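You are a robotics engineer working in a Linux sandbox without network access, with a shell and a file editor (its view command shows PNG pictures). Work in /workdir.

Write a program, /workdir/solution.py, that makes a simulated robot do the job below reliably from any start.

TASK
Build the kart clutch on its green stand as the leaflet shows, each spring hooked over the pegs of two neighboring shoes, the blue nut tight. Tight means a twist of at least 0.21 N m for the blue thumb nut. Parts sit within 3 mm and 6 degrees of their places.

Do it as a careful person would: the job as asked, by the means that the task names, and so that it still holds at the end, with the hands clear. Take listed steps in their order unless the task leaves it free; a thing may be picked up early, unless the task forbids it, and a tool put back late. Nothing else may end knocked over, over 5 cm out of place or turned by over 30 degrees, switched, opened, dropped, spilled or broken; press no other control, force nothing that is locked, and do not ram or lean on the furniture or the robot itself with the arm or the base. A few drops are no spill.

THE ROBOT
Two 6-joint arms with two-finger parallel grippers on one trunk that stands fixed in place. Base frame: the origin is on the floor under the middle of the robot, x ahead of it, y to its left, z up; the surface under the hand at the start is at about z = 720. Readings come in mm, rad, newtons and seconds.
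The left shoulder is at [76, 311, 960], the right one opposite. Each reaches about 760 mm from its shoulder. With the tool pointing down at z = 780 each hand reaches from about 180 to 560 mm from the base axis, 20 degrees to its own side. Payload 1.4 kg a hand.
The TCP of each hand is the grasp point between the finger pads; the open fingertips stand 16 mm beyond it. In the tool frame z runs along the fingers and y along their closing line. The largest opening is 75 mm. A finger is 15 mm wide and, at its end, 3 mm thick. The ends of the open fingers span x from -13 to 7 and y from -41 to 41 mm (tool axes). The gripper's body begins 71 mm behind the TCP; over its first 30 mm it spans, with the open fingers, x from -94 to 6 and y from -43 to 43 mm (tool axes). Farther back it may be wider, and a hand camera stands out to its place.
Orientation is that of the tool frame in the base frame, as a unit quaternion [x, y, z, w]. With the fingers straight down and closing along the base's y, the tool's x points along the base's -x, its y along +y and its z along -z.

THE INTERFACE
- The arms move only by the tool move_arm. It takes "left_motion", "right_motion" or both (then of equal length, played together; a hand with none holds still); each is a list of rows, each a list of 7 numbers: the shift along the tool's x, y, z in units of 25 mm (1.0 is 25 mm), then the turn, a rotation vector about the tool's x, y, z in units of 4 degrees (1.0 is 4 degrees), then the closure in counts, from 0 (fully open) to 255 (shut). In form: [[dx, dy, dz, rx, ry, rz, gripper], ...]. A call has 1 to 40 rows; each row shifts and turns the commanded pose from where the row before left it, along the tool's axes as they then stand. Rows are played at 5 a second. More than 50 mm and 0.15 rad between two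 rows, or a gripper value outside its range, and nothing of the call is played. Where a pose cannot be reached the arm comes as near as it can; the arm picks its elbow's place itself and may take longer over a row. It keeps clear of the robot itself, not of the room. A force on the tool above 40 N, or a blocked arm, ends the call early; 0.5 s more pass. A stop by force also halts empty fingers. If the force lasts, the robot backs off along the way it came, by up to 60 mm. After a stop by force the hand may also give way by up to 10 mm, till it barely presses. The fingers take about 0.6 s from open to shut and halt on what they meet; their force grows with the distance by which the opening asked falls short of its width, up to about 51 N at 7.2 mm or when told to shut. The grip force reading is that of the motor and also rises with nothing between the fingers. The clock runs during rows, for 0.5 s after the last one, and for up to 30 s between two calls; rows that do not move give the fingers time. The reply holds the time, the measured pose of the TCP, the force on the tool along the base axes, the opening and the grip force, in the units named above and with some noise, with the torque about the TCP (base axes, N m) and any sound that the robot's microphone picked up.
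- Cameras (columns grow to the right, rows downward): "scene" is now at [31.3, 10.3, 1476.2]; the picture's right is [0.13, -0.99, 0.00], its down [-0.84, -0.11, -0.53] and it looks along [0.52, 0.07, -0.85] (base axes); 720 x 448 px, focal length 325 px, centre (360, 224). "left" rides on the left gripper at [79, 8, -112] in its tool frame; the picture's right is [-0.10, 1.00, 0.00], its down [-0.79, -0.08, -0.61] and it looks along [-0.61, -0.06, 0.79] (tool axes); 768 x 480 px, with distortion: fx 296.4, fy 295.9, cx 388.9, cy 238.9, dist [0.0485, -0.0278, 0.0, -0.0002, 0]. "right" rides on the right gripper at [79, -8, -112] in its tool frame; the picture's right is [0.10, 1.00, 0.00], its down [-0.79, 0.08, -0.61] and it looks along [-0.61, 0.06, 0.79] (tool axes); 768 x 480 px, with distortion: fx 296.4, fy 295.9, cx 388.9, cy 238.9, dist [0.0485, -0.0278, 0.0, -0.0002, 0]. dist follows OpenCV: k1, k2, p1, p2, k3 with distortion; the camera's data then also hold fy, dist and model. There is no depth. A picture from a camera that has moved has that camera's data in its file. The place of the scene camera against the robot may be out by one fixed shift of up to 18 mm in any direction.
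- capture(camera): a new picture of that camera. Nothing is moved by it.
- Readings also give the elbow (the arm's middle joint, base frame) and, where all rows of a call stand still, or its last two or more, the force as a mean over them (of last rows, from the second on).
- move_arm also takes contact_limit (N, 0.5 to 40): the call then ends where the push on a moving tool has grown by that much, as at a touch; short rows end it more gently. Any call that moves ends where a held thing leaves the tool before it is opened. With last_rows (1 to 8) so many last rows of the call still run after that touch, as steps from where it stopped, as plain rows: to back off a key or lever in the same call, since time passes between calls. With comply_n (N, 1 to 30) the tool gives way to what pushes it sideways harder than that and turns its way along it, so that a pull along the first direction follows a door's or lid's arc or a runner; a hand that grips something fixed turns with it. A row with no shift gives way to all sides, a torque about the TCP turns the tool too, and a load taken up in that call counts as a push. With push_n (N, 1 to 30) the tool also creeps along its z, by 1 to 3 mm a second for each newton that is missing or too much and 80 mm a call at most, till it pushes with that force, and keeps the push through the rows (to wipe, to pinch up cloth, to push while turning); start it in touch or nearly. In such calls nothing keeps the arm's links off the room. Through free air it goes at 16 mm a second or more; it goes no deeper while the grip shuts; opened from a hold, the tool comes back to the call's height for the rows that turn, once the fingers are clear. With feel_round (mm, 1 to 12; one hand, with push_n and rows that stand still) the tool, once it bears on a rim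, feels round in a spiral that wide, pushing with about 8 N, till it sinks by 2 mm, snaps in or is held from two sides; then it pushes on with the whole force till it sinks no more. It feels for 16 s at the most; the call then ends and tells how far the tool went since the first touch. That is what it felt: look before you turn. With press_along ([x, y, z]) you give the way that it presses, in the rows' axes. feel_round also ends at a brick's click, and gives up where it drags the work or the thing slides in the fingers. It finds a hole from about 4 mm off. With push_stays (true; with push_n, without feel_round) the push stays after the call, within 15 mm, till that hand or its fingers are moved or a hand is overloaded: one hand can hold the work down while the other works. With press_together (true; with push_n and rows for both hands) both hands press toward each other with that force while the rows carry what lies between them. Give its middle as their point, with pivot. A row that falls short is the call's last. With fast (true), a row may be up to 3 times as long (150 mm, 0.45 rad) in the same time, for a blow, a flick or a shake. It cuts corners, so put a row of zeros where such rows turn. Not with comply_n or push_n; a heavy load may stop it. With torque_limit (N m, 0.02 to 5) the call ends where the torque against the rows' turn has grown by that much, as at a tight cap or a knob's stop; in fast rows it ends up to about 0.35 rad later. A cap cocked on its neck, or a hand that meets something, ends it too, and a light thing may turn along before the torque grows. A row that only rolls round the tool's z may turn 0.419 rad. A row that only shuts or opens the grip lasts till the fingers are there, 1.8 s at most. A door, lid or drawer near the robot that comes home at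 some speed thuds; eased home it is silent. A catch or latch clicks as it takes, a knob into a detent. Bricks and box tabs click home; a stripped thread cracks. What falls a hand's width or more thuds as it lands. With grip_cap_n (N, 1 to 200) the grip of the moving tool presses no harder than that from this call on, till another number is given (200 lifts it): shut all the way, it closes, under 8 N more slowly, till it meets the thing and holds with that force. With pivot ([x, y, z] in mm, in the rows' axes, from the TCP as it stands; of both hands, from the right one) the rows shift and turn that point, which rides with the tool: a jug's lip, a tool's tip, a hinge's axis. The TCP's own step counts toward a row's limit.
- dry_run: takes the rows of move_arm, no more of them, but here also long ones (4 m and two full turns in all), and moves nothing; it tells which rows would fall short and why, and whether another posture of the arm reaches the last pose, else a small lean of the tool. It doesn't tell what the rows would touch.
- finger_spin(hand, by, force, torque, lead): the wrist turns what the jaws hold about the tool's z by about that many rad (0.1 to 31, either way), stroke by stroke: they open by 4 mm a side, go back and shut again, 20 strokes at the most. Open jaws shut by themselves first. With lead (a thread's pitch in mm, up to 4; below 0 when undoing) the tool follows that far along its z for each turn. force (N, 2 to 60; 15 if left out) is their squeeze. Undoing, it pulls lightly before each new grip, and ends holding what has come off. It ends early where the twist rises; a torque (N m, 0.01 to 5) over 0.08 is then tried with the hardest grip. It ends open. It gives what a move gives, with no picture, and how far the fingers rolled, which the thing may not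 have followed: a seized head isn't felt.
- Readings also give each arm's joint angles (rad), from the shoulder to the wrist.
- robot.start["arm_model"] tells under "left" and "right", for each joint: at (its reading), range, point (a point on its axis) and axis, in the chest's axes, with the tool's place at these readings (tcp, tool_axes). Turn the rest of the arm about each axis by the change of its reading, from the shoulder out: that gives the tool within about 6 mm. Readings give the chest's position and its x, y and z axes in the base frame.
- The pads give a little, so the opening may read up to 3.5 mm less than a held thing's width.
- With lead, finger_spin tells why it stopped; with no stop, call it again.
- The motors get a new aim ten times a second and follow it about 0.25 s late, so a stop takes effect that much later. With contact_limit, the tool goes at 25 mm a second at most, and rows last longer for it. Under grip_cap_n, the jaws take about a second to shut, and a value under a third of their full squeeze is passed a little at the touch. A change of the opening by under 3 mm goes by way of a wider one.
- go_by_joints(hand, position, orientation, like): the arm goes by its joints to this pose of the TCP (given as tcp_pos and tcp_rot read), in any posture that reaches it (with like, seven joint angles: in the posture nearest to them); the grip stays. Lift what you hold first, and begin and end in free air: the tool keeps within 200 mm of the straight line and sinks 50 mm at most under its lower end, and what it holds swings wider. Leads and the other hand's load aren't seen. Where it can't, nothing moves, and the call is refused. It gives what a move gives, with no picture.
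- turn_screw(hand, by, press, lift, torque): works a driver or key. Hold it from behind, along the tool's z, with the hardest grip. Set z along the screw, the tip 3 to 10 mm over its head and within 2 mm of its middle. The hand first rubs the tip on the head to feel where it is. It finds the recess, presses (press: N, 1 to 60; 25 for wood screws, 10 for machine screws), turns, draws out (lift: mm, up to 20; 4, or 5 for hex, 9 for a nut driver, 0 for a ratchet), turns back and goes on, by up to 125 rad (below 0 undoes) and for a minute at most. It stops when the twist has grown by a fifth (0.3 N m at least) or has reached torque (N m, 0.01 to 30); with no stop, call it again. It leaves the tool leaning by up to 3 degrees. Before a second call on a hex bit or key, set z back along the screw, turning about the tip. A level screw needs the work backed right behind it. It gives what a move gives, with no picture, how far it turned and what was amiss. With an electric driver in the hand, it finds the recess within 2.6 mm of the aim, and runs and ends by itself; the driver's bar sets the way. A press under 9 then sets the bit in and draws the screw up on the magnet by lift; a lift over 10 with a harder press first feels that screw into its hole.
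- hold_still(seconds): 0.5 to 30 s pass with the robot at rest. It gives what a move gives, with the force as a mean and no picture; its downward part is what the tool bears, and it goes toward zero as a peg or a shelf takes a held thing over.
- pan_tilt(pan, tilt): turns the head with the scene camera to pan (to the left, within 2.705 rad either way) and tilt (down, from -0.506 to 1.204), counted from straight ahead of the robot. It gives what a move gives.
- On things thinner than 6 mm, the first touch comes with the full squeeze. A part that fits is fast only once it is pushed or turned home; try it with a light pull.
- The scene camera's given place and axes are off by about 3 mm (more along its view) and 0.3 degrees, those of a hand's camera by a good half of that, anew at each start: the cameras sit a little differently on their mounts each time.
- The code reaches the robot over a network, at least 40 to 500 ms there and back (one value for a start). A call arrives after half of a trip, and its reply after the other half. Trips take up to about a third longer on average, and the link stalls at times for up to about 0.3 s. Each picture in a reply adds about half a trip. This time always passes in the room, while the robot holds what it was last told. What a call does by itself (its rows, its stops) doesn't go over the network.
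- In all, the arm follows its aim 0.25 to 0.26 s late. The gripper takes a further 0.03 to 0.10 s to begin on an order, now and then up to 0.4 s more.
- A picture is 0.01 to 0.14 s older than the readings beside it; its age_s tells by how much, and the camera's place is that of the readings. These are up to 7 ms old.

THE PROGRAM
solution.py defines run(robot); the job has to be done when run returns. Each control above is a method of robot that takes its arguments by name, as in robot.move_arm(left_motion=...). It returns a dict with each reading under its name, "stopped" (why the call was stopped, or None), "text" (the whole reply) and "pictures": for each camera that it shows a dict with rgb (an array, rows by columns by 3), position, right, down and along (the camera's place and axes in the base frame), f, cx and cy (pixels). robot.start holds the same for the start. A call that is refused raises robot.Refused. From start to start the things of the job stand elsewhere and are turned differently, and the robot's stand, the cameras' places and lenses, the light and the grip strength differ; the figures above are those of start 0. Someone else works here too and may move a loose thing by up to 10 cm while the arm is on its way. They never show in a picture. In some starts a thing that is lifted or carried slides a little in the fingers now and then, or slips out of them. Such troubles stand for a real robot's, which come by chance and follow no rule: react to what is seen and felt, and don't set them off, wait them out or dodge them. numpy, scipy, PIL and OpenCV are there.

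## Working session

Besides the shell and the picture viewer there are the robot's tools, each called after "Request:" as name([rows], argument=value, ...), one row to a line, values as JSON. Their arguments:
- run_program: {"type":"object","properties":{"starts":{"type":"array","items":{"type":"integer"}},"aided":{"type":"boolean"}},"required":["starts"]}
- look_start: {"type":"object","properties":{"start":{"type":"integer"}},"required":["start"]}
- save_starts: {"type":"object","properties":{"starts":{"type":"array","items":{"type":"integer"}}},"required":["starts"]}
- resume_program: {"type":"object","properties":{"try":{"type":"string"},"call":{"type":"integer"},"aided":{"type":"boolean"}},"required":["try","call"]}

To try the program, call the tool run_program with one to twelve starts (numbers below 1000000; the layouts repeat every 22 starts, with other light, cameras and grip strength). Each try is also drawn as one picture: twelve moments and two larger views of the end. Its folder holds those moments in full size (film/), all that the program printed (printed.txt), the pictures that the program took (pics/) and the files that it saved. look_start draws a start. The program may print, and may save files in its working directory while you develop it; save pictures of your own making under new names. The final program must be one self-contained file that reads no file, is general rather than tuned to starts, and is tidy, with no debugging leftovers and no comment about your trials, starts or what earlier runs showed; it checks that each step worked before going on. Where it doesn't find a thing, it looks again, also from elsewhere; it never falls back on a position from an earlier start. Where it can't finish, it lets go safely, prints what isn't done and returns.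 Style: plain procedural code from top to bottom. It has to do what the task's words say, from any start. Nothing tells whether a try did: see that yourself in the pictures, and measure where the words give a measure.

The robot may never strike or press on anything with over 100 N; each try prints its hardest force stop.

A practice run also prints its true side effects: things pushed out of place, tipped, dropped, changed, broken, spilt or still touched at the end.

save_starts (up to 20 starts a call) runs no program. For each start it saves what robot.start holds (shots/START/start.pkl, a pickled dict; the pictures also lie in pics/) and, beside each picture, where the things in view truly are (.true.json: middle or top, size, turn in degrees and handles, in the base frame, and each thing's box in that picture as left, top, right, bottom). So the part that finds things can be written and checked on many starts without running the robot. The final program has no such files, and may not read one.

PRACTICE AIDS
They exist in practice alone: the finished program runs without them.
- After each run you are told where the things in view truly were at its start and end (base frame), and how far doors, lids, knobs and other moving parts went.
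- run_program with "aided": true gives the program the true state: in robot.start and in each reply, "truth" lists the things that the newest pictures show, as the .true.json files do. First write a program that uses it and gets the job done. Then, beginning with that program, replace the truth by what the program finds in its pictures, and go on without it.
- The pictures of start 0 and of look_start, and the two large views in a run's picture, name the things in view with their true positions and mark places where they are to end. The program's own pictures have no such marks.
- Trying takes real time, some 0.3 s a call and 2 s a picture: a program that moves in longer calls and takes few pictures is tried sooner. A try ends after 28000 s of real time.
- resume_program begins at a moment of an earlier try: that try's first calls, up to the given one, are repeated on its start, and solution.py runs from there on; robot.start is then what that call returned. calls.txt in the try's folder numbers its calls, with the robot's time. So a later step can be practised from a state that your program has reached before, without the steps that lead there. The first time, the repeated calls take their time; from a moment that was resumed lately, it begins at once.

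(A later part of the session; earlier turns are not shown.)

```bash
cd /workdir && cat src/job.py src/nut.py src/know.py src/dbg.py
```

```text
def lacking():
    """How many things of each kind have no known place."""
    known = [part.kind for part in W.things if part.sure] + [arm.held.kind for arm in W.arm.values() if arm.held]
    return {name: sort.count - known.count(name) for name, sort in KINDS.items() if sort.count > known.count(name)}


def wide_views():
    """Yields pictures of the bench: from the head, then from the hands, first of where a thing was last seen."""
    for hand in SIDE:
        park(hand)
    yield shoot("scene")
    if W.last_seen is not None:
        yield from itertools.islice(inspect(np.r_[W.last_seen[:2], TABLE], 280), 3)
    for hand, view in itertools.product(SIDE, SURVEY):
        if not W.arm[hand].held:
            travel(hand, true_tool(hand, posture(hand, *view)))
            yield shoot(hand)


def check(part):
    """Looks closely whether a thing is about where it is thought to be."""
    shots = list(itertools.islice(inspect(middle(part), 190), 2))
    if shots:
        locate(shots, part, 15, 0.5)
    say("seek", part.kind, part.T[:3, 3], part.sure)  #D
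    return part.sure


def seek(name):
    """Looks for the things whose places are not known, until one of this kind is found."""
    known, false = lacking()[name], []
    if any(check(part) for part in W.things if part.kind == name and not part.sure):
        return
    for shot in wide_views():
        for part in spot(shot, lacking(), [part for part in W.things if part.sure] + false)[0]:
            W.things = [other for other in W.things if other.sure or other.kind != part.kind] + [part]
            false += [part] * (not check(part))
        if lacking().get(name, 0) < known:
            W.things = [part for part in W.things if part.sure or part.kind in lacking()]
            return
    raise Setback("the %s cannot be found" % name)


def deliver(hand, seats):
    """Mounts the held part, or sets it down where it can be taken better."""
    arm = W.arm[hand]
    plan = mounting(hand, arm.hold, arm.grasp, seats, 0.0 if arm.direct else 1.0) if arm.mountable else SimpleNamespace(cost=math.inf)
    if plan.cost + leaning(arm.held.kind, arm.tilt) < (math.inf if arm.direct else 6 + 2 * W.relays):
        say("mount", arm.held.kind, plan.place, "cost %.1f" % plan.cost, "psi %.0f" % (math.degrees(heading(goal(plan, 0)[:, 1])) - 90))  #D
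        start_nut(plan) if plan.step.kind == "nut" else mount(plan)
        W.relays, W.tried = 0, []
    else:
        say("relay", arm.held.kind, plan.cost)  #D
        W.relays += 1
        set_down(hand, relay(hand, seats))
        if W.relays > 5:
            raise Setback("no way is found to hold the %s for its seat" % seats[0].step.kind)


def advance(this):
    """Does the next thing that a step of the leaflet needs. Tells whether the step is done."""
    checkpoint(this)  #D
    holding = [hand for hand, arm in W.arm.items() if arm.held]
    parts = [part for part in without(W.things, *W.built) if part.kind == this.kind]
    if holding:
        deliver(holding[0], open_seats(this))
    elif this.kind in lacking():
        seek(this.kind)
    elif not W.built[0].oriented:
        orient(W.built[0])
    elif this.kind == "plate" and not parts[0].oriented:
        orient(parts[0])
    else:
        plan = choose([part for part in parts if part.sure], open_seats(this))
        if not plan.hand:
            raise missing(parts[0])
        say("pick", this.kind, plan.part.T[:3, 3], plan.hand, "w", plan.grip.width, "tilt %.0f way %.0f cost %.1f" % (math.degrees(plan.tilt), math.degrees(heading(-plan.G[:, 0])), plan.cost))  #D
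        pick(plan)
    return not open_seats(this)


def persist(patience, action, *arguments):
    """Repeats an action until it tells that its work is done, through so many setbacks."""
    while True:
        try:
            if action(*arguments):
                return
        except Setback as trouble:
            say("SETBACK", trouble)  #D
            patience -= 1
            if patience < 0:
                raise


def begin():
    """Calibrates the arms and finds the things."""
    shots = survey()
    W.robot.pan_tilt(pan=0.1, tilt=1.0)
    first_look(shots, shoot("scene"))
    if "stand" in lacking():
        seek("stand")
    W.built = [part for part in W.things if part.kind == "stand"]
    return True


def withdraw():
    """Puts down what is still held and takes both hands clear."""
    for hand, arm in W.arm.items():
        try:
            if arm.held:
                set_down(hand, relay(hand, []))
            park(hand)
        except (Setback, W.robot.Refused) as trouble:
            print("The %s hand could not be taken clear: %s." % (hand, trouble))


def run(robot):
    robot = harness(robot)  #D
    wake(robot)
    left = [this.kind for this in STEPS] + ["tightening"]
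    try:
        persist(1, begin)
        for this in STEPS:
            persist(4 + len(this.places), advance, this)
            if this.kind in SQUARING:
                persist(3, straighten, *SQUARING[this.kind])
            left.remove(this.kind)
        persist(2, tighten)
        final_truth()  #D
        print("The clutch is built and the nut is tight.")
    except (Setback, robot.Refused) as trouble:
        print("Stopped, because %s. Not done: %s." % (trouble, ", ".join(left)))
    withdraw()
PITCH = 1.5
# The twist read at the wrist includes up to 0.2 N m of the joints' friction.
TIGHT = 0.5


def strokes(hand, G):
    """How to turn the nut with the tool at G in its frame: the cost, the turn at which a stroke begins, and its length."""
    seat = shifted(seat_pose(STEP["nut"], 0), 5 * UP)
    costs = np.array([strain(hand, seat @ turn(-a) @ G, 0.5) for a in AROUND])
    return min((np.roll(costs, -k)[:n + 1].max() - 0.4 * n, -AROUND[k], AROUND[n]) for k in range(len(AROUND)) for n in range(1, 9))


def start_nut(plan):
    """Sets the nut on the thread and turns it until a light pull shows that it has caught."""
    hand, depth, misses = plan.hand, plan.step.depth, []
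    _, plan.turn, length = strokes(hand, W.arm[hand].grasp)
    say("strokes", math.degrees(plan.turn), math.degrees(length))  #D
    for _ in range(8):
        approach(plan)
        aside = likeliest(plan, misses)
        move(hand, goal(plan, depth - 8, aside), 3, free=False)
        misses.append(offset(plan))
        path = [angles(hand, goal(plan, misses[-1][2] - 4, aside, -length * s)) for s in eased(0, length, 1)]
        drive(hand, path, free=False)
        low = offset(plan)[2]
        move(hand, shifted(tool(hand), 8 * UP), 3, free=False)
        say("  nut", misses[-1], "low %.1f" % low, "pulled", offset(plan))  #D
        if offset(plan)[2] < low + 3.5:
            release(plan, depth - 2.5)
            return
    W.arm[hand].mountable = False
    raise Setback("the nut does not catch the thread")


def stroke(hand, axis, length, level):
    """Turns the gripped nut on, in steps that shrink as the level of its twist rises. Returns that level, and whether the nut is tight."""
    start, ahead = inv(axis) @ tool(hand), 0.0
    while ahead < length - 0.02:
        step = min(np.clip(2 * (0.4 - level), 0.025, 0.5), length - ahead)
        if not drive(hand, [angles(hand, axis @ turn(-ahead - step * s) @ start) for s in eased(0, step, 1)], free=False):
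            break
        ahead += step
        twist = W.reply[hand + "_wrist_torque"][2]
        level = max(twist, level - 0.03)
        say("  turn %.3f went %.3f twist %.2f" % (ahead, -heading((inv(axis) @ tool(hand) @ inv(start))[:, 0]), twist), W.arm[hand].opening, true_of("nut"))  #D
        if twist > TIGHT and note(W.robot.hold_still(seconds=0.5))[hand + "_wrist_torque"][2] > TIGHT - 0.05:
            return level, True
    return level, False


def tighten():
    """Runs the nut down, stroke by stroke, until it is tight."""
    nut, grip = mounted("nut")[0], HOLDS["nut"][0]
    options = [(hand, tilt, shifted(grip_pose(grip, 0, tilt), 1.5 * UP)) for hand in SIDE for tilt in TILTS[[0, 1, 3, 5]]]
    hand, _, G = min(options, key=lambda option: strokes(option[0], option[2])[0] + (option[1] / 0.3) ** 2)
    begin, length = strokes(hand, G)[1:]
    say("tighten", hand, math.degrees(_), math.degrees(begin), math.degrees(length))  #D
    travel(hand, seat_pose(STEP["nut"], 0) @ turn(begin) @ G)
    set_grip(hand, grip.width + grip.gape)
    level, tight = 0.4, False
    for _ in range(math.ceil(60 / length)):
        measure_stand(shoot(hand))
        axis = seat_pose(STEP["nut"], 0)
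        move(hand, axis @ turn(begin) @ G, 6)
        try:
            set_grip(hand, 0)
            if not gripping(hand, grip.width):
                raise Setback("the fingers do not find the nut")
            level, tight = stroke(hand, axis, length, level)
            relax(hand)
        finally:
            open_clear(hand, grip.width + grip.gape)
        turned = (begin - heading((inv(axis) @ tool(hand) @ inv(G))[:, 0]) + 1) % (2 * math.pi) - 1
        nut.T = shifted(axis, 0 if tight else max(0, nut.T[2, 3] - axis[2, 3] - PITCH * turned / (2 * math.pi)) * UP)
        if tight:
            break
        drive(hand, [angles(hand, axis @ turn(begin - turned * (1 - s)) @ G) for s in eased(0, abs(turned), 1)])
    move(hand, shifted(tool(hand), 25 * UP), 10)
    if not (tight and seated(hand, nut)[0]):
        raise Setback("the nut is not tight on its seat")
    return True
FOUND = 0.4
LEDGE = {"board": 16, "stand": 10, "plate": 4.8, "shoe": 16, "guard": 1.3, "drum": 35}


def at_height(xy, z):
    return np.c_[xy, np.full(len(xy), z)]


def middle(part):
    return apply(part.T, [0, 0, part.shape.height / 2])


def upright(part):
    return part.T[2, 2] > 0.9


def without(things, *some):
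    return [part for part in things if not any(part is other for other in some)]


def neighbours(part, within):
    return [other for other in without(W.things, part) if np.linalg.norm(middle(other)[:2] - middle(part)[:2]) < within + other.shape.radius]


def ground(xy):
    """The height of what a small thing would rest on at these places: the bench, the board with its ribs, the stand and what is on it."""
    heights = np.full(len(xy), TABLE)
    for base in [part for part in W.things if part.kind in ("board", "stand")] + W.built:
        cell = np.clip(np.round((apply(inv(base.T), at_height(xy, TABLE))[:, :2] + base.shape.half) * 4).astype(int), 0, 8 * base.shape.half - 1)
        relief = np.minimum(base.shape.relief[cell[:, 1], cell[:, 0]], LEDGE.get(base.kind, 0))
        heights = np.where(relief > 0, np.maximum(heights, np.round(base.T[2, 3]) + relief), heights)
    return heights


def stances(part, floor):
    """The poses in which a thing may rest at about its place, a list for each way to rest."""
    centre = np.r_[middle(part)[:2], floor]
    period = KINDS[part.kind].period
    ways = [[turn(a, centre) for a in np.arange(0, period or 1e-3, min(0.26, 4 / part.shape.radius))]]
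    if part.kind in ("weight", "bush"):
        ways.append([turn(a, centre) @ pose(rot([0, math.pi / 2, 0]), [-part.shape.height / 2, 0, part.shape.radius]) for a in np.arange(0, math.pi, 0.2)])
    return ways


def refit(shot, part, others, shift=3.0):
    """A resting thing's pose fitted to a picture, and how well that agrees."""
    spin = 0.1 if KINDS[part.kind].period or not upright(part) else 1e-4
    move, agree = fit(shot, [part], pose(None, middle(part)), [shift, shift, 0.1, 1e-3, 1e-3, spin], others)
    return move @ part.T, agree


def track(shot, part, radius):
    """Follows a thing whose way of resting is known to where a picture shows it. Tells how well that agrees: 0 if it is out of sight."""
    others = neighbours(part, part.shape.radius + 40)
    T, agree = refit(shot, thing(part.kind, search(shot, part, radius, [part.T], others) if radius else part.T), others)
    show(shot, [thing(part.kind, T)], others, "track %s %.2f" % (part.kind, agree))  #D
    if agree > FOUND:
        part.T = T
    return agree


def locate(shots, part, radius, least=0.36):
    """Finds out how a thing rests near its place: it is sought in the first picture and checked in the others."""
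    others = neighbours(part, part.shape.radius + 40)
    small, centre = part.shape.radius < 25, middle(part)[:2]
    floors = np.unique(ground(np.vstack([arc(radius + 5, centre), arc(radius / 2, centre), centre]))) if small else [TABLE]
    best = (part.T, 0.0)
    for floor in floors:
        for poses in stances(part, floor):
            found = thing(part.kind, search(shots[0], thing(part.kind, poses[0]), radius, poses, others))
            found.T, agree = refit(shots[0], found, others)
            agree = np.mean([agree] + [refit(shot, found, others, 2.0)[1] for shot in shots[1:]]) * (1 if upright(found) else 0.9)
            points = apply(found.T, part.shape.points)
            foot = points[points[:, 2] < points[:, 2].min() + 1, :2]
            if small and ground(np.vstack([foot, foot.mean(0)])).max() != floor:
                agree *= 0.7
            if agree > best[1]:
                best = (found.T, agree)
    show(shots[0], [thing(part.kind, best[0])], others, "%s %.2f" % (part.kind, best[1]))  #D
    part.sure = best[1] > least
    if part.sure:
        part.T = best[0]


def flat_side(shot, part):
    """For each quarter turn of the stand or the plate, how well the picture agrees with the flat of its shaft or bore."""
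    scores = []
    for a in QUARTERS:
        trial = thing(part.kind, part.T @ turn(a))
        points, along, at = visible_edges(shot, [trial])
        top = (part.shape.owner[at] == 2) & (part.shape.points[at, 2] == part.shape.prisms[2].high)
        agree = 0.0
        if top.sum() > 15:
            agree = align(shot, lambda move: (points[top], along[top]), pose(None, points[top].mean(0)), [0.4, 0.4, 0.3, 1e-3, 1e-3, 0.01], 1.2)[1]
        scores.append(agree)
        show(shot, [trial], (), "flat %.2f" % agree, around=part.shape.prisms[2].high)  #D
    return np.array(scores)


def best_views(shots, part):
    """The picture that shows a thing whole and largest, and the best one from another side."""
    def worth(shot):
        uv = np.round(project(shot, at_height(arc(part.shape.radius + 20, middle(part)[:2]), TABLE + 10))).astype(int)
        seen = shot.free[np.clip(uv[:, 1], 0, 479), np.clip(uv[:, 0], 0, 767)].mean() * ~hidden(at_height([middle(part)[:2]], TABLE + 18), shot.C[:3, 3], tall)[0]
        offset = shot.C[:3, 3] - middle(part)
        return seen ** 3 * offset[2] / (offset @ offset)

    tall = [other for other in neighbours(part, 60) if other.shape.height > 30]
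    worths = np.array([worth(shot) for shot in shots])
    first, *rest = [shots[k] for k in np.argsort(-worths) if worths[k] >= 0.3 * worths.max()]
    way = unit(first.C[:3, 3] - middle(part))
    return [first] + [shot for shot in rest if unit(shot.C[:3, 3] - middle(part)) @ way < 0.9][:1]


def first_look(shots, scene):
    """Finds all things in the scene picture, measures them in the hands' pictures, and lines the scene camera up with these."""
    wanted = {name: sort.count for name, sort in KINDS.items()}
    W.things, pairs = spot(scene, wanted, [])[0], []
    for part in W.things:
        if part.kind in ("stand", "drum", "plate", "guard", "nut", "spacer"):
            rough = middle(part)[:2]
            locate(best_views(shots, part)[:1], part, 45)
            pairs += [(rough, middle(part)[:2])] * bool(part.sure)
    A = cv2.estimateAffinePartial2D(*np.float32(pairs).transpose(1, 0, 2).copy(), ransacReprojThreshold=8)[0] if len(pairs) > 2 else None
    if A is not None:
        eye = scene.C[:3, 3]
        target = np.r_[A @ np.r_[eye[:2], 1], TABLE + (eye[2] - TABLE) * math.hypot(*A[:, 0])]
        W.head = turn(heading(A[:, 0]), target) @ pose(None, -eye)
        scene.C = W.head @ scene.C
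        say("head", target - eye, math.degrees(heading(A[:, 0])), [round(float(np.linalg.norm(A @ np.r_[a, 1] - b)), 1) for a, b in pairs])  #D
    W.things, W.bench = spot(scene, wanted, [])
    for part in W.things:
        locate(best_views(shots, part), part, 30 if part.kind == "board" else 12)
import pickle, os, time, glob, traceback
np.set_printoptions(precision=2, suppress=True, linewidth=190)
TILES = []
DEV = SimpleNamespace(calls=0, n=0, live=False, truth=None)
def say(*a): print('%4.0f' % (W.reply['t'] if hasattr(W, 'reply') else 0), *a, **({'file': DEV.log, 'flush': True} if DEV.live else {}))
def show(s, group, others=(), label='', size=320, around=None):
    P = visible_edges(s, group, others)[0]
    uv = project(s, P) if len(P) > 3 else project(s, np.array([middle(g) for g in group]))
    box = uv if around is None else project(s, apply(group[0].T, at_height(arc(14), around)))
    c = (box.min(0) + box.max(0)) / 2; h = max((box.max(0) - box.min(0)).max() / 2 + 10, 25); sc = size / 2 / h
    M = np.array([[sc, 0, size / 2 - sc * c[0]], [0, sc, size / 2 - sc * c[1]]])
    im = cv2.warpAffine(np.asarray(s.rgb, np.uint8), M, (size, size), flags=cv2.INTER_CUBIC); im = (255 * (im / 255.) ** .7).astype(np.uint8)
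    for p in (uv @ M[:, :2].T + M[:, 2])[:len(P)]: cv2.circle(im, tuple(np.round(p * 16).astype(int)), 9, (0, 255, 255), -1, cv2.LINE_AA, 4)
    cv2.putText(im, '%d t%d %s' % (len(TILES), W.reply['t'] if hasattr(W, 'reply') else 0, label), (3, 14), 0, .5, (255, 0, 255), 1, cv2.LINE_AA)
    TILES.append(cv2.imencode('.jpg', im[..., ::-1], [1, 85])[1]); LABELS.append((W.reply['t'] if hasattr(W, 'reply') else 0, label))
LABELS = []
def true_of(word): return [(x["centre"], x["yaw"]) for x in (DEV.truth or []) if word in x["name"]]
def truth_report():
    if not DEV.truth or not W.built: return
    S = W.built[0].T; out = []
    for x in DEV.truth:
        p = apply(inv(S), x["centre"])
        if np.hypot(*p[:2]) > 60: continue
        name = x["name"].split()[-1]; yaw = x["yaw"] - math.degrees(heading(S[:, 0]))
        if np.hypot(*p[:2]) > 15: out.append("%s r%.0f a%.0f z%.0f y%.0f" % (name, np.hypot(*p[:2]), (math.degrees(heading(p)) + 20) % 90 - 20, p[2], (yaw + 20) % 90 - 20))
        else: out.append("%s (%.0f %.0f %.0f) y%.0f" % (name, *p, (yaw + 180) % 360 - 180))
    say("TRUTH", "; ".join(sorted(out)))
def final_truth():
    if not DEV.truth: return
    for hand in SIDE:
        S = W.built[0].T[:3, 3]; az = heading(S - [60, 300 * SIDE[hand], 0]); T = pose(tool_axes(az, 0.5), S + [-110 * math.cos(az), -110 * math.sin(az), 70])
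        if strain(hand, T) < math.inf: travel(hand, T); shoot(hand); truth_report()
def sounds(): return [l for l in W.reply["text"].split("\n") if not l.startswith(("left", "right", "chest", "head", "t:"))]
def tiles(name, T=None, cols=6, size=320):
    t = [cv2.resize(cv2.imdecode(x, 1), (size, size), interpolation=cv2.INTER_AREA) for x in (TILES if T is None else T)]; t += [0 * t[0]] * (-len(t) % cols)
    cv2.imwrite(name, np.vstack([np.hstack(t[i:i + cols]) for i in range(0, len(t), cols)]))
class Proxy:
    def __init__(self, robot): self.r = robot; self.start = robot.start; self.Refused = robot.Refused
    def __getattr__(self, name):
        def call(**kw):
            out = getattr(self.r, name)(**kw); DEV.calls += 1; DEV.truth = out.get('truth', DEV.truth)
            if name != 'capture':
                DEV.heard = [l for l in out['text'].split('\n') if not l.startswith(('left', 'right', 'chest', 'head', 't:', 'stops so far'))]
                if DEV.heard and not out['stopped']: say('HEARD', DEV.heard)
            CALLS.append((DEV.calls, name, kw, {k: v for k, v in out.items() if k not in ('pictures', 'truth')}, {h: ik(h, a.aim) for h, a in getattr(W, 'arm', {}).items()})); return out
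        return call
def harness(robot):
    DEV.live = True; DEV.log = open('log.txt', 'w'); return Proxy(robot)
def flat_state():
    index = list(W.things) + [a.held for a in W.arm.values() if a.held]
    at = lambda p: next(i for i, o in enumerate(index) if o is p)
    s = {k: v for k, v in vars(W).items() if k not in ('robot', 'reply', 'things', 'built', 'arm')}
    arms = {h: {**vars(a), 'held': at(a.held) if a.held else None} for h, a in W.arm.items()}
    return s, [{k: v for k, v in vars(p).items() if k != 'shape'} for p in index], len(W.things), [at(p) for p in W.built], arms
def unflatten(state):
    s, parts, n, built, arms = state
    vars(W).update(s); index = [thing(p['kind'], p['T']) for p in parts]
    for a, p in zip(index, parts): vars(a).update(p)
    W.things, W.built = index[:n], [index[i] for i in built]
    W.arm = {h: SimpleNamespace(**{**a, 'held': None if a['held'] is None else index[a['held']]}) for h, a in arms.items()}
SNAPS = []; JPG = {}
def snap(label, shot, *args):
    if not DEV.live: return
    if not hasattr(shot, 'key'): shot.key = len(JPG); JPG[shot.key] = cv2.imencode('.jpg', np.asarray(shot.rgb, np.uint8)[..., ::-1], [1, 96, cv2.IMWRITE_JPEG_SAMPLING_FACTOR, cv2.IMWRITE_JPEG_SAMPLING_FACTOR_444])[1]
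    SNAPS.append((W.reply['t'], label, args, pickle.dumps(({k: v for k, v in vars(shot).items() if k not in ('rgb', 'soft', 'free')}, flat_state()))))
def unsnap(snaps, jpg, i):
    t, label, args, blob = snaps[i]; s, state = pickle.loads(blob); unflatten(state); W.reply = {'t': t}
    return prepare(SimpleNamespace(**s, rgb=cv2.imdecode(jpg[s['key']], 1)[..., ::-1]))
CKS = []; CALLS = []; DRIVES = []
def checkpoint(this):
    CKS.append(pickle.dumps((DEV.calls, {k: v for k, v in W.reply.items() if k not in ('pictures', 'text', 'truth')}, flat_state()))); say('#', DEV.calls, this.kind); truth_report()
    if this.kind == globals().get('STOP_AT'): raise SystemExit
def restore(robot):
    if 'RESUME' not in globals(): return False
    DEV.calls, reply, state = pickle.loads(RESUME[0]); unflatten(state); W.robot, W.reply = robot, reply
    say('resumed', DEV.calls); return True
if 'run' in globals():
    real_run = globals().get('experiment', run)
    def run(robot):
        try: real_run(robot)
        except SystemExit: pass
        except Exception: print(traceback.format_exc()[-700:]); say(traceback.format_exc())
        finally:
            say('end, cpu %.0f' % time.process_time()); pickle.dump((CKS, TILES, LABELS), open('dev.pkl', 'wb')); pickle.dump((CALLS, DRIVES), open('calls.pkl', 'wb')); pickle.dump((SNAPS, JPG), open('snaps.pkl', 'wb'))
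```

```bash
cd /workdir && cat src/see.py src/mot.py src/hand.py
```

```text
STRIDES = np.linspace(0, 1, 48) ** 1.5


def thing(kind, T):
    return SimpleNamespace(kind=kind, shape=SHAPES[kind], T=T, sure=False, oriented=False, flats=np.zeros(4))


def hidden(points, eye, things):
    """Which points have one of the things between them and the eye."""
    blocked = np.zeros(len(points), bool)
    ways = (eye - points) / np.linalg.norm(eye - points, axis=1)[:, None]
    for other in things:
        shape, to_part = other.shape, inv(other.T)
        if not (np.linalg.norm(np.cross(ways, other.T[:3, 3] - eye), axis=1) < shape.radius + shape.height).any():
            continue
        p, d = apply(to_part, points), ways @ other.T[:3, :3] + 1e-9
        ends = (np.array([[-shape.half, -shape.half, 0], [shape.half, shape.half, shape.height]])[:, None] - p) / d
        near, far = np.maximum(ends.min(0).max(1), 0.6), ends.max(0).min(1)
        at = np.flatnonzero((far > near) & ~blocked)
        t = near[at, None] + (far - near)[at, None] * STRIDES
        x = p[at, None] + t[..., None] * d[at, None]
        cell = np.clip(np.round((x[..., :2] + shape.half) * 4).astype(int), 0, 8 * shape.half - 1)
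        blocked[at] = ((x[..., 2] > 0) & (x[..., 2] < shape.relief[cell[..., 1], cell[..., 0]])).any(1)
    return blocked


def free_view(shot):
    """Where the picture is not covered by the hand's own gripper."""
    mask = np.zeros(shot.rgb.shape[:2], np.uint8)
    mask[3:-3, 3:-3] = 1
    if shot.hand in SIDE:
        to_camera = inv(camera_mount(shot.hand))
        for piece in gripper_corners(shot.opening)[:-2]:
            uv = pixels(shot, apply(to_camera, piece))
            cv2.fillConvexPoly(mask, cv2.convexHull(np.round(uv).astype(np.int32)), 0)
    return cv2.erode(mask, np.ones((7, 7), np.uint8))


def prepare(shot):
    rgb = shot.rgb.astype(np.float32)
    shot.soft = cv2.GaussianBlur(np.sqrt(rgb / np.median(rgb[:200]) + 0.05), (0, 0), 0.7)
    shot.free = free_view(shot)
    return shot


def altered(shot, **changes):
    return SimpleNamespace(**{**vars(shot), **changes})


def tint(colours, channel):
    """How much more red there is than green (channel 1) or blue (channel 2)."""
    return (colours[..., 0] - colours[..., channel]) / (colours[..., 0] + colours[..., channel])


def brass_about(shot, T, low, gap):
    """How brassy a picture is within the outline of a weight, from a height up, and in a band at a gap around that."""
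    def outline(grown):
        uv = project(shot, apply(T, np.vstack([at_height(arc(4.4 + grown), z) for z in (low, 24.5)])))
        return cv2.fillConvexPoly(np.zeros_like(shot.free), cv2.convexHull(np.round(uv * 16).astype(np.int32)), 1, shift=4) > 0

    return [np.r_[tint(shot.soft[where], 2), 0] for where in (outline(0), outline(gap + 3) & ~outline(gap))]


def suited(shot, kind):
    """The picture as it shows a kind of part best: springs by their redness alone."""
    return altered(shot, soft=np.dstack([1.5 * tint(shot.soft, 1)] * 2)) if kind == "spring" else shot


def visible_edges(shot, group, others=()):
    """Places and directions of those edge points of a group of things that the picture should show."""
    eye = shot.C[:3, 3]
    found = []
    for part in group:
        shape = part.shape
        facing = np.einsum("nfk,nk->nf", shape.faces, apply(inv(part.T), eye) - shape.points) > 0
        at = np.flatnonzero(np.where(shape.smooth, facing[:, 0] != facing[:, 1], facing.any(1)))
        points = apply(part.T, shape.points[at])
        uv = np.round(project(shot, points)).astype(int)
        ok = shot.free[np.clip(uv[:, 1], 0, shot.free.shape[0] - 1), np.clip(uv[:, 0], 0, shot.free.shape[1] - 1)] > 0
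        at = at[ok]
        lifted = shape.points[at] + 0.4 * shape.faces[at, 0] + 0.4 * shape.faces[at, 1] * [1, 1, 0] + 0.2 * UP
        at = at[~hidden(apply(part.T, lifted), eye, list(group) + list(others))]
        found.append(np.c_[apply(part.T, shape.points[at]), shape.along[at] @ part.T[:3, :3].T, at])
    found = np.vstack(found)
    return found[:, :3], found[:, 3:6], found[:, 6].astype(int)


def edge_offsets(shot, points, along, spread):
    """For each edge point: how far across it the picture has an edge, how clear that is, and the way across."""
    uv = project(shot, points)
    run = project(shot, points + along) - uv
    run /= np.linalg.norm(run, axis=1)[:, None] + 1e-9
    across = run[:, ::-1] * [1, -1]
    steps = np.arange(-2.5 * spread - 1, 2.5 * spread + 1.01, 0.5)
    line = uv[:, None] + steps[:, None] * across[:, None]
    profile = sum(sample(shot.soft, line + k * run[:, None]) for k in (-1, 0, 1)) / 3
    slope = np.linalg.norm(profile[:, 2:] - profile[:, :-2], axis=-1)
    a, b, c = slope[:, :-2], slope[:, 1:-1], slope[:, 2:]
    offset = steps[2:-2] + 0.25 * (c - a) / np.maximum(2 * b - a - c, 1e-9)
    clear = np.where((b >= a) & (b > c), b ** 2 / (b ** 2 + 0.03 ** 2), 0)
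    best = np.argmax(clear * np.sqrt(b) * np.exp(-0.5 * (steps[2:-2] / spread) ** 2), axis=1)[:, None]
    clear = np.take_along_axis(clear, best, 1)[:, 0]
    return np.where(clear > 0, np.take_along_axis(offset, best, 1)[:, 0], 0), clear, across


def align(shot, edges, frame, sigma, spread, move=np.eye(4)):
    """Finds the rigid motion that lays edge points onto the picture's edges. sigma: how far they may shift and turn in the frame.
    move: the motion to begin with. Returns the motion and the share of the points that agree."""
    first = inv(frame) @ move @ frame
    x = np.r_[first[:3, 3], rotvec(first[:3, :3])]
    prior = np.asarray(sigma, float) ** -2
    for step in range(12):
        if step % 4 == 0:
            points, along = edges(move)
        if len(points) < 12:
            return move, 0.0
        now = apply(move, points)
        reach = max(0.8, spread * 0.78 ** step)
        offset, clear, across = edge_offsets(shot, now, along @ move[:3, :3].T, reach)
        uv = project(shot, now)
        slope = np.stack([((project(shot, now + 0.1 * axis) - uv) * across).sum(1) * 10 for axis in frame[:3, :3].T], 1)
        J = np.c_[slope, np.cross(apply(inv(frame), now) - x[:3], slope)]
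        w = clear / (1 + (offset / reach) ** 2) ** 2 * min(1, 100 / len(points)) / 0.5 ** 2
        x = x + np.linalg.solve(J.T @ (J * w[:, None]) + np.diag(prior), J.T @ (w * offset) - prior * x)
        move = frame @ pose(rot(x[3:]), x[:3]) @ inv(frame)
    return move, float(np.mean(clear * np.exp(-0.5 * (offset / 0.9) ** 2)))


def fit(shot, group, frame, sigma, others=(), spread=3.0, start=np.eye(4)):
    """Aligns a rigid group of things with the picture."""
    def edges(move):
        points, along, _ = visible_edges(shot, [thing(part.kind, move @ part.T) for part in group], others)
        return apply(inv(move), points), along @ move[:3, :3]

    return align(suited(shot, group[0].kind), edges, frame, sigma, spread, start)


def measure_mount(shots):
    """How a hand's camera sits on its mount, from where the open fingers show in its pictures."""
    hand = shots[0].hand
    view = prepare(altered(shots[0], rgb=np.median([s.rgb for s in shots], 0), C=W.mount[hand]))
    points = np.vstack([a + (b - a) * np.linspace(0.2, 0.8, 6)[:, None] for a, b in zip(FINGER_OUTLINE, FINGER_OUTLINE[1:])])
    along = np.repeat([unit(d) for d in np.diff(FINGER_OUTLINE, axis=0)], 6, 0)
    both = [np.vstack([v, v * [1, -1, 1]]) for v in (points, along)]
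    move, agree = align(view, lambda move: both, W.mount[hand], [1.6, 1.6, 2.5, 0.003, 0.003, 0.003], 7.0)
    error = inv(W.mount[hand]) @ inv(move) @ W.mount[hand]
    say("mount", hand, error[:3, 3], agree)  #D
    if agree > 0.5:
        W.model[hand][11:17] = np.r_[error[:3, 3], rotvec(error[:3, :3])]


def search(shot, part, radius, poses, others=()):
    """Tries each of the poses at all level shifts within a radius. Returns the best."""
    centre = apply(part.T, [0, 0, 0.6 * part.shape.height])
    cell = max(0.6, np.linalg.norm(centre - shot.C[:3, 3]) / shot.K[0, 0] * 1.2)
    r = math.ceil(radius / cell)
    n = r + math.ceil((part.shape.radius + 1.5 * part.shape.height) / cell)
    xs, ys = np.meshgrid(np.arange(-n, n + 1) * cell, np.arange(-n, n + 1) * cell)
    uv = project(shot, centre + np.stack([xs, ys, 0 * xs], -1))
    flat, free = sample(suited(shot, part.kind).soft, uv), sample(shot.free, uv)
    gx, gy = cv2.Sobel(flat, -1, 1, 0) / 8, cv2.Sobel(flat, -1, 0, 1) / 8
    maps = []
    for a in np.arange(12) * math.pi / 12:
        across = ((gy * math.cos(a) - gx * math.sin(a)) ** 2).sum(-1)
        lengthwise = ((gx * math.cos(a) + gy * math.sin(a)) ** 2).sum(-1)
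        strength = (across - lengthwise) / (across + 4 * lengthwise + 0.03 ** 2)
        maps.append(cv2.GaussianBlur(np.where(free > 0, np.maximum(strength, 0), 0.2).astype(np.float32), (0, 0), 0.7))
    best = (-1.0, part.T)
    for T in poses:
        points, along, _ = visible_edges(shot, [thing(part.kind, T)], others)
        keep = slice(None, None, max(1, len(points) // 150))
        a, b = (on_plane(shot.C, apply(inv(shot.C), p[keep]), centre[2])[:, :2] for p in (points, points + along))
        bins = np.round(np.arctan2(*(b - a).T[::-1]) * 12 / math.pi).astype(int) % 12
        total = np.zeros((2 * r + 1, 2 * r + 1), np.float32)
        for k, (i, j) in zip(bins, np.clip(np.round((a - centre[:2]) / cell).astype(int) + n - r, 0, 2 * (n - r))):
            total += maps[k][j:j + 2 * r + 1, i:i + 2 * r + 1]
        _, score, _, at = cv2.minMaxLoc(total / (len(a) + 15))
        if score > best[0]:
            best = (score, pose(None, np.r_[(np.array(at) - r) * cell, 0]) @ T)
    return best[1]
# How far each joint lags behind its command: bare friction, more for each N m that it bears, and the sag for each N m.
FRICTION = np.array([[4.8, 5, 3, 13.5, 11.3, 13.5], [0, 2.4, 3, 9, 13, 0], [0, -0.3, -0.6, 0, -17, 0]]) * 1e-3
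STIFFNESS = np.array([80.0, 80, 80, 10, 10, 10])
SURVEY = [(300, 480, 930, -5, 0, 0), (480, 470, 930, 30, -20, 0), (450, 350, 900, 15, 70, 0), (520, 280, 930, 35, 0, 10), (320, 290, 920, -5, -60, 0),
          (400, 150, 900, 5, -90, -10), (500, 80, 930, 30, 10, 0), (300, 60, 920, -5, 30, 10), (380, 100, 880, 20, 80, 0)]
PARK = (220, 560, 960, 0, 0, 0)


class Setback(Exception):
    """A step did not work out; the job looks again and has another go."""


def counts(opening):
    return float(np.clip(255 * (1 - opening / 75), 0, 255))


def read_joints(reply, hand):
    """The motor angles, sharpened by the finer reading of the tool's place."""
    q = joints(reply, hand)
    T, P, A = chain(hand, q)
    seen = read_pose(reply, hand)
    J = np.vstack([np.eye(6) / 7e-4, np.cross(A, T[:3, 3] - P).T / 0.1, A.T / 1e-3])
    r = np.r_[np.zeros(6), (seen[:3, 3] - T[:3, 3]) / 0.1, rotvec(seen[:3, :3] @ T[:3, :3].T) / 1e-3]
    return q + np.linalg.lstsq(J, r, rcond=None)[0]


def follow(arm, q):
    """Keeps track of the side of its backlash on which each joint rests."""
    arm.slack = np.clip(arm.slack + (q - arm.q) / 2e-3, -1, 1)
    arm.q = q


def note(reply):
    for hand, arm in W.arm.items():
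        follow(arm, read_joints(reply, hand))
        arm.opening = reply[hand + "_opening"]
    W.reply = reply
    return reply


def tool(hand):
    return true_tool(hand, W.arm[hand].q, W.arm[hand].slack)


def row(A, B):
    D = inv(A) @ B
    return np.round(np.r_[D[:3, 3] / 25, np.degrees(rotvec(D[:3, :3])) / 4], 3)


def gripping(hand, width):
    """Whether the fingers stand as far apart as they do on something of this width."""
    return max(width - 4.5, 0.45 * width) < W.arm[hand].opening < width + 3


def play(hand, aims, **options):
    """Commands a list of joint angles, one a row. Tells whether all of them were played."""
    arm = W.arm[hand]
    rows, last = [], ik(hand, arm.aim)
    for q in aims:
        q = np.clip(q, np.maximum(LIMITS[:, 0] + 0.005, [-9, -9, 0.33, -9, -9, -9]), LIMITS[:, 1] - 0.005)
        whole = row(arm.aim, fk(hand, q))
        n = max(1, math.ceil(np.linalg.norm(whole[:3]) * 25 / 46), math.ceil(np.radians(np.linalg.norm(whole[3:]) * 4) / 0.138))
        for k in range(1, n + 1):
            step = row(arm.aim, fk(hand, last + (q - last) * k / n))
            rows.append(step.tolist() + [arm.grip])
            arm.aim = arm.aim @ pose(rot(np.radians(4 * step[3:])), 25 * step[:3])
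        last = q
    rows += [[0.0] * 6 + [arm.grip]] * 3
    for first in range(0, len(rows), 40):
        reply = note(W.robot.move_arm(**{hand + "_motion": rows[first:first + 40]}, **options))
        stopped = reply["stopped"] or "out of reach" in reply["text"]
        if stopped:
            say("STOP", hand, reply["stopped"], [l for l in reply["text"].split("\n") if not l.startswith(("left_", "right_", "chest", "head", "t:"))])  #D
            for side, each in W.arm.items():
                each.aim, each.doubt = fk(side, each.q), 0.6
        if arm.held and not gripping(hand, arm.hold.width):
            name, arm.held, arm.load, W.last_seen = arm.held.kind, None, 0.0, tool(hand)[:3, 3]
            raise Setback("the %s slipped out of the fingers" % name)
        if stopped:
            return False
    return True


def sag(hand, q):
    """How far the joints have to be led to bear the arm and its load."""
    T, P, A = chain(hand, q + W.model[hand][:6])
    lever = np.cross(A, T[:3, 3] - P)[:, 2] * 1e-3
    return FRICTION[2] * gravity_torque(hand, q) + lever * W.arm[hand].load / STIFFNESS


def lead(hand, path):
    """Aims for a path of motor angles: each joint is led by its friction, in the way that it moves, and by its share of the load."""
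    arm = W.arm[hand]
    aims, at = [], arm.q.copy()
    for q in path:
        moves = abs(q - at) > 1.2e-3
        arm.way = np.where(moves, np.sign(q - at), arm.way)
        at = np.where(moves, q, at)
        aims.append(q + arm.way * (arm.friction + FRICTION[1] * abs(gravity_torque(hand, q))) + sag(hand, q))
    return aims


def drive(hand, path, free=True, **options):
    """Follows a path of motor angles. In free air, what is left of the way improves the figures for friction and for the commanded pose."""
    arm = W.arm[hand]
    start = arm.q  #D
    done = play(hand, lead(hand, path), **options)
    DRIVES.append((hand, start, path[-1], ik(hand, arm.aim), arm.q, arm.way, arm.load, 0, free and done, len(path), arm.friction.copy()))  #D
    if done and free:
        miss = path[-1] - arm.q
        arm.friction = np.clip(arm.friction + 0.06 * np.clip(miss, -0.005, 0.005) * arm.way, FRICTION[0] - 0.005, FRICTION[0] + 0.005)
        gain = max(arm.doubt, 0.6 * ramp(abs(miss).max(), 0.01, 0.025)) / max(1, abs(miss).max() / 0.04)
        arm.aim, arm.doubt = fk(hand, ik(hand, arm.aim) - gain * miss), max(0.2, 0.7 * arm.doubt)
    return done


def eased(length, angle, step):
    """Shares of a way, row by row, that start and end gently."""
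    n = math.ceil(max(length / step, angle / 0.125) * 1.25) + 1
    speed = np.minimum(1, np.minimum(np.arange(1, n + 1) / 2, np.arange(n, 0, -1) ** 1.5 / 6))
    return np.cumsum(speed) / speed.sum()


def joint_path(hand, a, b, step=44.0):
    T = [fk(hand, a + (b - a) * k / 4) for k in range(5)]
    length = max(np.linalg.norm(q[:3, 3] - p[:3, 3]) for p, q in zip(T, T[1:])) * 4
    angle = max(np.linalg.norm(rotvec(p[:3, :3].T @ q[:3, :3])) for p, q in zip(T, T[1:])) * 4
    return [a + (b - a) * s for s in eased(length, angle, step)]


def angles(hand, T):
    """Motor angles for a tool pose; one that lies too far out is drawn in toward the shoulder."""
    inward = unit(np.r_[[60, 300 * SIDE[hand]] - T[:2, 3], 0])
    for pull in range(0, 120, 3):
        q = motor_angles(hand, shifted(T, pull * inward))
        if q is not None and q[2] > 0.38:
            break
    if margin(q) < -0.3:
        raise Setback("the arm does not reach there")
    return q


def line(hand, A, B, step):
    """Motor angles along a straight way between two tool poses."""
    shift, spin = B[:3, 3] - A[:3, 3], rotvec(B[:3, :3] @ A[:3, :3].T)
    return [angles(hand, pose(rot(spin * s) @ A[:3, :3], A[:3, 3] + shift * s)) for s in eased(np.linalg.norm(shift), np.linalg.norm(spin), step)]


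def move(hand, T, step=20.0, **options):
    return drive(hand, line(hand, tool(hand), T, step), **options)


def set_grip(hand, opening, **options):
    arm = W.arm[hand]
    arm.grip = counts(opening)
    note(W.robot.move_arm(**{hand + "_motion": [[0.0] * 6 + [arm.grip]]}, **options))


def relax(hand):
    """Aims the arm at where it is, so that it no longer presses."""
    play(hand, [W.arm[hand].q + sag(hand, W.arm[hand].q)])


def open_clear(hand, opening):
    """Opens the fingers, and wider if they come to rest on something between them."""
    set_grip(hand, opening)
    if W.arm[hand].opening > opening + 1.5:
        say("WIDER", opening, W.arm[hand].opening)  #D
        set_grip(hand, W.arm[hand].opening + 6)


def posture(hand, x, y, z, tilt, roll, lean):
    s = SIDE[hand]
    R = tool_axes(math.atan2(s * (y - 300), x - 60), math.radians(tilt)) @ rot([math.radians(lean) * s, 0, 0]) @ rot([0, 0, math.radians(roll) * s])
    return ik(hand, pose(R, [x, y * s, z]))


def swing(hand, q):
    return drive(hand, joint_path(hand, W.arm[hand].q, q))


def shoot(camera):
    pic = W.robot.capture(camera=camera)["pictures"][camera]
    K, dist = lens(pic)
    shot = SimpleNamespace(hand=camera, rgb=pic["rgb"], K=K, dist=dist, C=W.head @ camera_pose(pic), given=camera_pose(pic))
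    if camera in SIDE:
        arm = W.arm[camera]
        shot.q, shot.slack, shot.scatter, shot.opening = arm.q, arm.slack, np.zeros(6), arm.opening
        if camera not in W.mount:
            return shot
        shot.C = model_camera(shot)[0]
    return prepare(shot)


def wake(robot):
    W.robot, W.reply, W.mount, W.head = robot, robot.start, {}, np.eye(4)
    W.things, W.built, W.tried, W.relays, W.last_seen = [], [], [], 0, None
    W.model = {hand: MODEL_MEAN.copy() for hand in SIDE}
    W.arm = {}
    for hand in SIDE:
        q = read_joints(robot.start, hand)
        W.arm[hand] = SimpleNamespace(q=q, aim=fk(hand, q), slack=np.zeros(6), way=np.ones(6), friction=FRICTION[0].copy(), doubt=0.4,
                                      grip=0.0, opening=75.0, load=0.0, held=None, parked=True)


def nominal_mount(shots):
    """Where a hand's camera is said to sit on its tool; the places given with its pictures are all out by one shift."""
    tools = [fk(s.hand, s.q) for s in shots]
    A = np.vstack([np.c_[T[:3, :3], np.eye(3)] for T in tools] + [0.15 * np.eye(6)[3:]])
    place = np.linalg.lstsq(A, np.concatenate([s.given[:3, 3] - T[:3, 3] for s, T in zip(shots, tools)] + [np.zeros(3)]), rcond=None)[0][:3]
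    return pose(Rotation.from_matrix([T[:3, :3].T @ s.given[:3, :3] for s, T in zip(shots, tools)]).mean().as_matrix(), place)


def survey():
    """Takes pictures of the bench from many postures and calibrates both arms with them."""
    shots = []
    for hand in SIDE:
        swing(hand, posture(hand, *PARK))
    for hand in SIDE:
        own = []
        for view in SURVEY:
            swing(hand, posture(hand, *view))
            own.append(shoot(hand))
        swing(hand, posture(hand, *PARK))
        W.mount[hand] = nominal_mount(own)
        measure_mount(own)
        for s in own:
            s.C = model_camera(s)[0]
        shots += own
    used = calibrate(shots)
    say("calibrated", used)  #D
    return [prepare(s) for s in shots]
def slab(*levels):
    """Corners of a convex piece, from rectangles given as (z, x0, x1, y0, y1)."""
    return np.array([[x, y, z] for z, x0, x1, y0, y1 in levels for x in (x0, x1) for y in (y0, y1)], float)


TIP = np.array([0.0, 0.0, 16.0])
FINGER = [slab((16, -6.5, 6.5, 0, 3), (-16, -35, 7.5, 0, 8)), slab((-16, -35, 7.5, 0, 8), (-42, -60, 8, 0, 21), (-53, -86, 8, 0, 26), (-70, -92, 8, 0, 26))]
FINGER_OUTLINE = np.array([[-31.1, 0, -20], [-21.1, 0, -3], [-5.5, 0, 16], [6, 0, 16], [6, 2.75, 16], [7.5, 4.15, 1], [7.5, 6.6, -13], [7.5, 13.75, -30]]) + [0, 37.9, 0]
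BODY = [slab((-61, -92, 8, -40, 40), (-101, -94, 8, -43, 43)), slab((-100, -80, -8, -36, 36), (-200, -80, -8, -36, 36)), slab((-108, 0, 86, -21, 21), (-136, 0, 86, -21, 21))]
FACES = [np.unique(ConvexHull(piece).equations.round(6), axis=0) for piece in FINGER + BODY]


def gripper_corners(opening):
    fingers = [(piece + [0, opening / 2, 0]) * [1, side, 1] for side in (1, -1) for piece in FINGER]
    return fingers + BODY


def clearance(T, opening, cloud):
    """About how far the gripper at a pose stays from the bench and from a cloud of points."""
    gap = apply(T, np.vstack(gripper_corners(opening)))[:, 2].min() - TABLE
    p = apply(inv(T), cloud)
    p[:, 1] = abs(p[:, 1])
    for k, faces in enumerate(FACES):
        offsets = faces[:, 3] - (faces[:, 1] * opening / 2 if k < len(FINGER) else 0)
        gap = (p @ faces[:, :3].T + offsets).max(1).min(initial=gap)
    return gap


def too_near(T, gap):
    """How far the gripper at a pose has to go forward to keep a gap to the plate that the arms stand on, and to all above it."""
    p = apply(T, np.vstack(BODY))
    return np.minimum(155 + gap - p[:, 0], 2 * (410 + gap - abs(p[:, 1]))).max(initial=0)
```

```bash
cd /workdir && cat t72.py dev.py lg.py sub.py; ls runs | tail -25; cat src/shape.py
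```

```text
from dev import *; load('kin','cal','shape','hand','see','find','mot','know','plan','act','fix','nut','job','dbg')
say=lambda *a:None
from collections import defaultdict
real=defaultdict(list);null=defaultdict(list)
names=[s.kind for s in STEPS]
for f in sorted(glob.glob('runs/018*/snaps.pkl')):
    S,J=pickle.load(open(f,'rb'))
    for i,(t,l,a,_) in enumerate(S):
        if l!='seated': continue
        shot=unsnap(S,J,i);part=W.built[-1]
        sig=[1,1,1.5,.04,.04,.03]
        T,ag=best_fit(shot,part,pose(None,middle(part)),sig,without(W.built,part),[(0,0,0)])
        real[part.kind].append(ag)
        this=STEP[part.kind]
        if not open_seats(this):
            if part.kind=='nut': continue
            this=STEPS[names.index(part.kind)+1]
        seat=open_seats(this)[0];p=thing(this.kind,seat.T)
        T,ag=best_fit(shot,p,pose(None,middle(p)),sig,W.built,[(0,0,0)])
        null[p.kind].append(ag)
for k in names: print(k,'real',np.sort(real[k])[:6],np.median(real[k]).round(2),'null',np.sort(null[k])[-6:])
import pickle,glob,time,sys
def load(*names):
    g=sys._getframe(1).f_globals
    for n in names: exec(compile(open(f'/workdir/src/{n}.py').read(),f'src/{n}.py','exec'),g)
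    g['np'].set_printoptions(precision=2,suppress=True,linewidth=190); g.setdefault("say",print)
# lg.py run [t0 t1]: one line per pick / mount
import sys,re
for run in sys.argv[1].split(','):
    print('==',run);cur='';n=0
    t0,t1=map(float,sys.argv[2:4]) if len(sys.argv)>2 else (0,1e9)
    def nums(s): return [float(x) for x in re.findall(r'-?\d+\.\d*(?:e-?\d+)?|-?\d+',s)]
    def v(x): return '('+','.join('%.1f'%a for a in x)+')'
    for l in open(f'runs/{run}/log.txt'):
        w=l.split()
        if len(w)<2 or not w[0].isdigit() or not t0<=int(w[0])<=t1: continue
        k=w[1];x=nums(l)[1:]
        if k=='pick':
            print(cur);m=re.search(r'(left|right) w (\S+) tilt (\S+)',l);cur='%s %s %s%s t%s'%(w[0],w[2],m[1][0],m[2],m[3]);n=0
        elif k=='grip': cur+=' g'+v(x[3:6])
        elif k=='held' and ' h' not in cur: cur+=' h%.2f'%x[0]+v(x[1:4])
        elif k=='held' and (max(map(abs,x[1:4]))>1.5 or x[0]<.35): cur+=' H%.2f'%x[0]+v(x[1:4])
        elif k=='mount' and len(w)>4 and w[4]=='cost': cur+=' M%s'%w[3];n=0
        elif k=='peck': n+=1;last=x[5:8]
        elif k=='slid': cur+=' p%d z%.1f'%(n,x[2]) if n else ' z%.1f'%x[2];n=0
        elif k=='seated': cur+=' S%.2f'%x[0]+v(x[1:4])
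        elif k in('relay','wiggled'): cur+=' '+k
        elif k in('SETBACK','STOP','seek','strokes','tight'): cur+=(' p%d'%n if n else '')+'\n     '+l.strip().split('; the comm')[0][:110];n=0
    print(cur)
def sub(f,*pairs):
    s=open(f'/workdir/src/{f}.py').read()
    for a,b in pairs:
        assert s.count(a)==1,(f,a,s.count(a)); s=s.replace(a,b)
    open(f'/workdir/src/{f}.py','w').write(s)
017_start4
017_start6
017_start7
018_start23
018_start24
018_start25
018_start26
018_start27
018_start28
018_start29
018_start33
018_start36
018_start39
019_start10
019_start13
019_start16
019_start18
019_start22
019_start45
019_start46
019_start50
019_start55
019_start58
019_start61
019_start8
def arc(radius, at=(0, 0), span=180):
    a = np.radians(np.linspace(-span, span, max(14, round(radius * span / 40)), endpoint=span < 180))
    return radius * np.c_[np.cos(a), np.sin(a)] + at


def oblong(length, width, at=(0, 0)):
    return np.array([[1, -1], [1, 1], [-1, 1], [-1, -1]]) * [length / 2, width / 2] + at


def dee(radius, flat):
    """A circle with a flat toward +x."""
    return -arc(radius, span=180 - math.degrees(math.acos(flat / radius)))


def cog(tip, root, teeth):
    a = (np.repeat(np.arange(teeth), 4) + np.tile([-0.36, -0.07, 0.07, 0.36], teeth)) * 2 * math.pi / teeth
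    return np.c_[np.cos(a), np.sin(a)] * np.tile([root, tip, tip, root], teeth)[:, None]


def prism(outline, low, high, hole=False, rounded=False, frame=None):
    return SimpleNamespace(outline=outline[::-1] if hole else outline, low=low, high=high, hole=hole, rounded=rounded, frame=frame)


def prism_edges(p):
    """Points on a prism's edges: place, direction, the normals of the two faces, and whether it shows only as an outline."""
    rows = []
    step = np.roll(p.outline, -1, 0) - p.outline
    along = np.c_[step / np.linalg.norm(step, axis=1)[:, None], np.zeros(len(step))]
    out = np.cross(along, UP)
    height = p.high - p.low
    for i, corner in enumerate(p.outline):
        n = max(1, round(np.linalg.norm(step[i]) / 1.5))
        for k in range(n):
            xy = corner + step[i] * (k + 0.5) / n
            rows.append([*xy, p.high, *along[i], *out[i], *UP, p.rounded])
            rows.append([*xy, p.low, *along[i], *out[i], *-UP, p.rounded])
        n = round(height / 2)
        for k in range(n if n > 1 else 0):
            rows.append([*corner, p.low + height * (k + 0.5) / n, *UP, *out[i - 1], *out[i], out[i] @ out[i - 1] > 0.8])
    rows = np.array(rows)
    if p.frame is not None:
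        rows[:, :12] = (rows[:, :12].reshape(-1, 3) @ p.frame[:3, :3].T).reshape(-1, 12)
        rows[:, :3] += p.frame[:3, 3]
    return rows


def solid(*prisms):
    """A part made of prisms: its edges and a map of its heights, at four cells to the millimetre."""
    edges = [prism_edges(p) for p in prisms]
    rows = np.vstack(edges)
    half = math.ceil(abs(rows[:, :2]).max()) + 2
    relief = np.zeros((8 * half, 8 * half), np.float32)
    for p in prisms:
        if p.frame is None:
            cv2.fillPoly(relief, [np.round((p.outline + half) * 64).astype(np.int32)], 0 if p.hole else p.high, shift=4)
    j, i = np.nonzero(relief[::16, ::16])
    cloud = np.vstack([rows[rows[:, 2] > 0, :3], np.c_[4 * i - half, 4 * j - half, relief[16 * j, 16 * i]]])
    cloud = cloud[np.unique(np.round(cloud / 2.5), axis=0, return_index=True)[1]]
    cloud = cloud[np.argsort(-cloud[:, 2], kind="stable")]
    tops = cloud[np.unique(np.round(cloud[:, :2] / 12), axis=0, return_index=True)[1]]
    return SimpleNamespace(cloud=cloud, tops=tops, points=rows[:, :3], along=rows[:, 3:6], faces=rows[:, 6:12].reshape(-1, 2, 3), smooth=rows[:, 12] > 0, relief=relief, half=half,
                           height=rows[:, 2].max() + rows[:, 2].min(), radius=np.linalg.norm(rows[:, :2], axis=1).max(), prisms=prisms, owner=np.repeat(np.arange(len(edges)), [len(e) for e in edges]))


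def ring(outer, inner, low, high):
    return prism(arc(outer), low, high), prism(arc(inner), low, high, hole=True)


def turn(angle, p=(0, 0, 0)):
    return pose(rot(UP * angle), p)


LUG = 35.5
PEG = np.array([4.65, 13.85])
POCKET = np.array([-8.0, 12.3])
EYE = 18.75
QUARTERS = [k * math.pi / 2 for k in range(4)]
SHAPES = {
    "stand": solid(prism(oblong(130.1, 130.1), 0, 10), prism(arc(19.85), 10, 28), prism(dee(9.3, 7.4), 28, 93.8), prism(arc(4.5), 93.8, 108.5)),
    "board": solid(prism(oblong(124, 196), 0, 4), prism(oblong(28, 196, (-48, 0)), 4, 16), prism(oblong(13, 196), 4, 11.4), prism(oblong(15, 60, (48, 0)), 4, 12)),
    "spacer": solid(*ring(14.3, 10.1, 0.3, 7.7)),
    "plate": solid(prism(arc(48), 0, 4.8), prism(arc(13.6), 4.8, 17.6), prism(dee(9.7, 7.9), 0, 17.6, hole=True),
                   *[prism(oblong(8.8, 4.6, (LUG, 0)) @ rot(UP * a)[:2, :2].T, 4.8, 18) for a in QUARTERS]),
    "shoe": solid(prism(np.vstack([arc(48.1, (-LUG, 0), 41.1), arc(22.5, (-LUG, 0), 41.1)[::-1]]), 0, 16), prism(oblong(10.7, 6.7), 0, 16, hole=True),
                  prism(arc(4.85, POCKET), 0, 16, hole=True), prism(arc(1.35, PEG), 16, 23.5), prism(arc(1.35, PEG * [1, -1]), 16, 23.5)),
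    "weight": solid(prism(arc(4.4), 0.8, 24.2, rounded=True)),
    "spring": solid(prism(arc(3.55), -11.8, 11.8, frame=pose(rot([0, math.pi / 2, 0]), [0, 0, 3.7])),
                    *[prism(arc(r, (x, 0)), 3.5, 3.9, hole=r < 3) for x in (-EYE, EYE) for r in (4, 2.5)]),
    "bush": solid(prism(arc(12.35), 1, 39, rounded=True), prism(arc(11), 0, 40, hole=True)),
    "guard": solid(prism(arc(46), 0, 1.3), prism(arc(16.3), 1.3, 10.3), prism(arc(13.2), 0, 10.3, hole=True)),
    "drum": solid(prism(arc(53), 0, 35), prism(cog(21, 15.5, 12), 43, 50), prism(arc(13.5), 0, 50, hole=True)),
    "washer": solid(*ring(14.3, 5.7, 0.3, 2.7)),
    "nut": solid(prism(arc(9), 0, 4), prism(arc(15.9), 4, 15.7), prism(arc(5.1), 0, 15.7, hole=True)),
}
```

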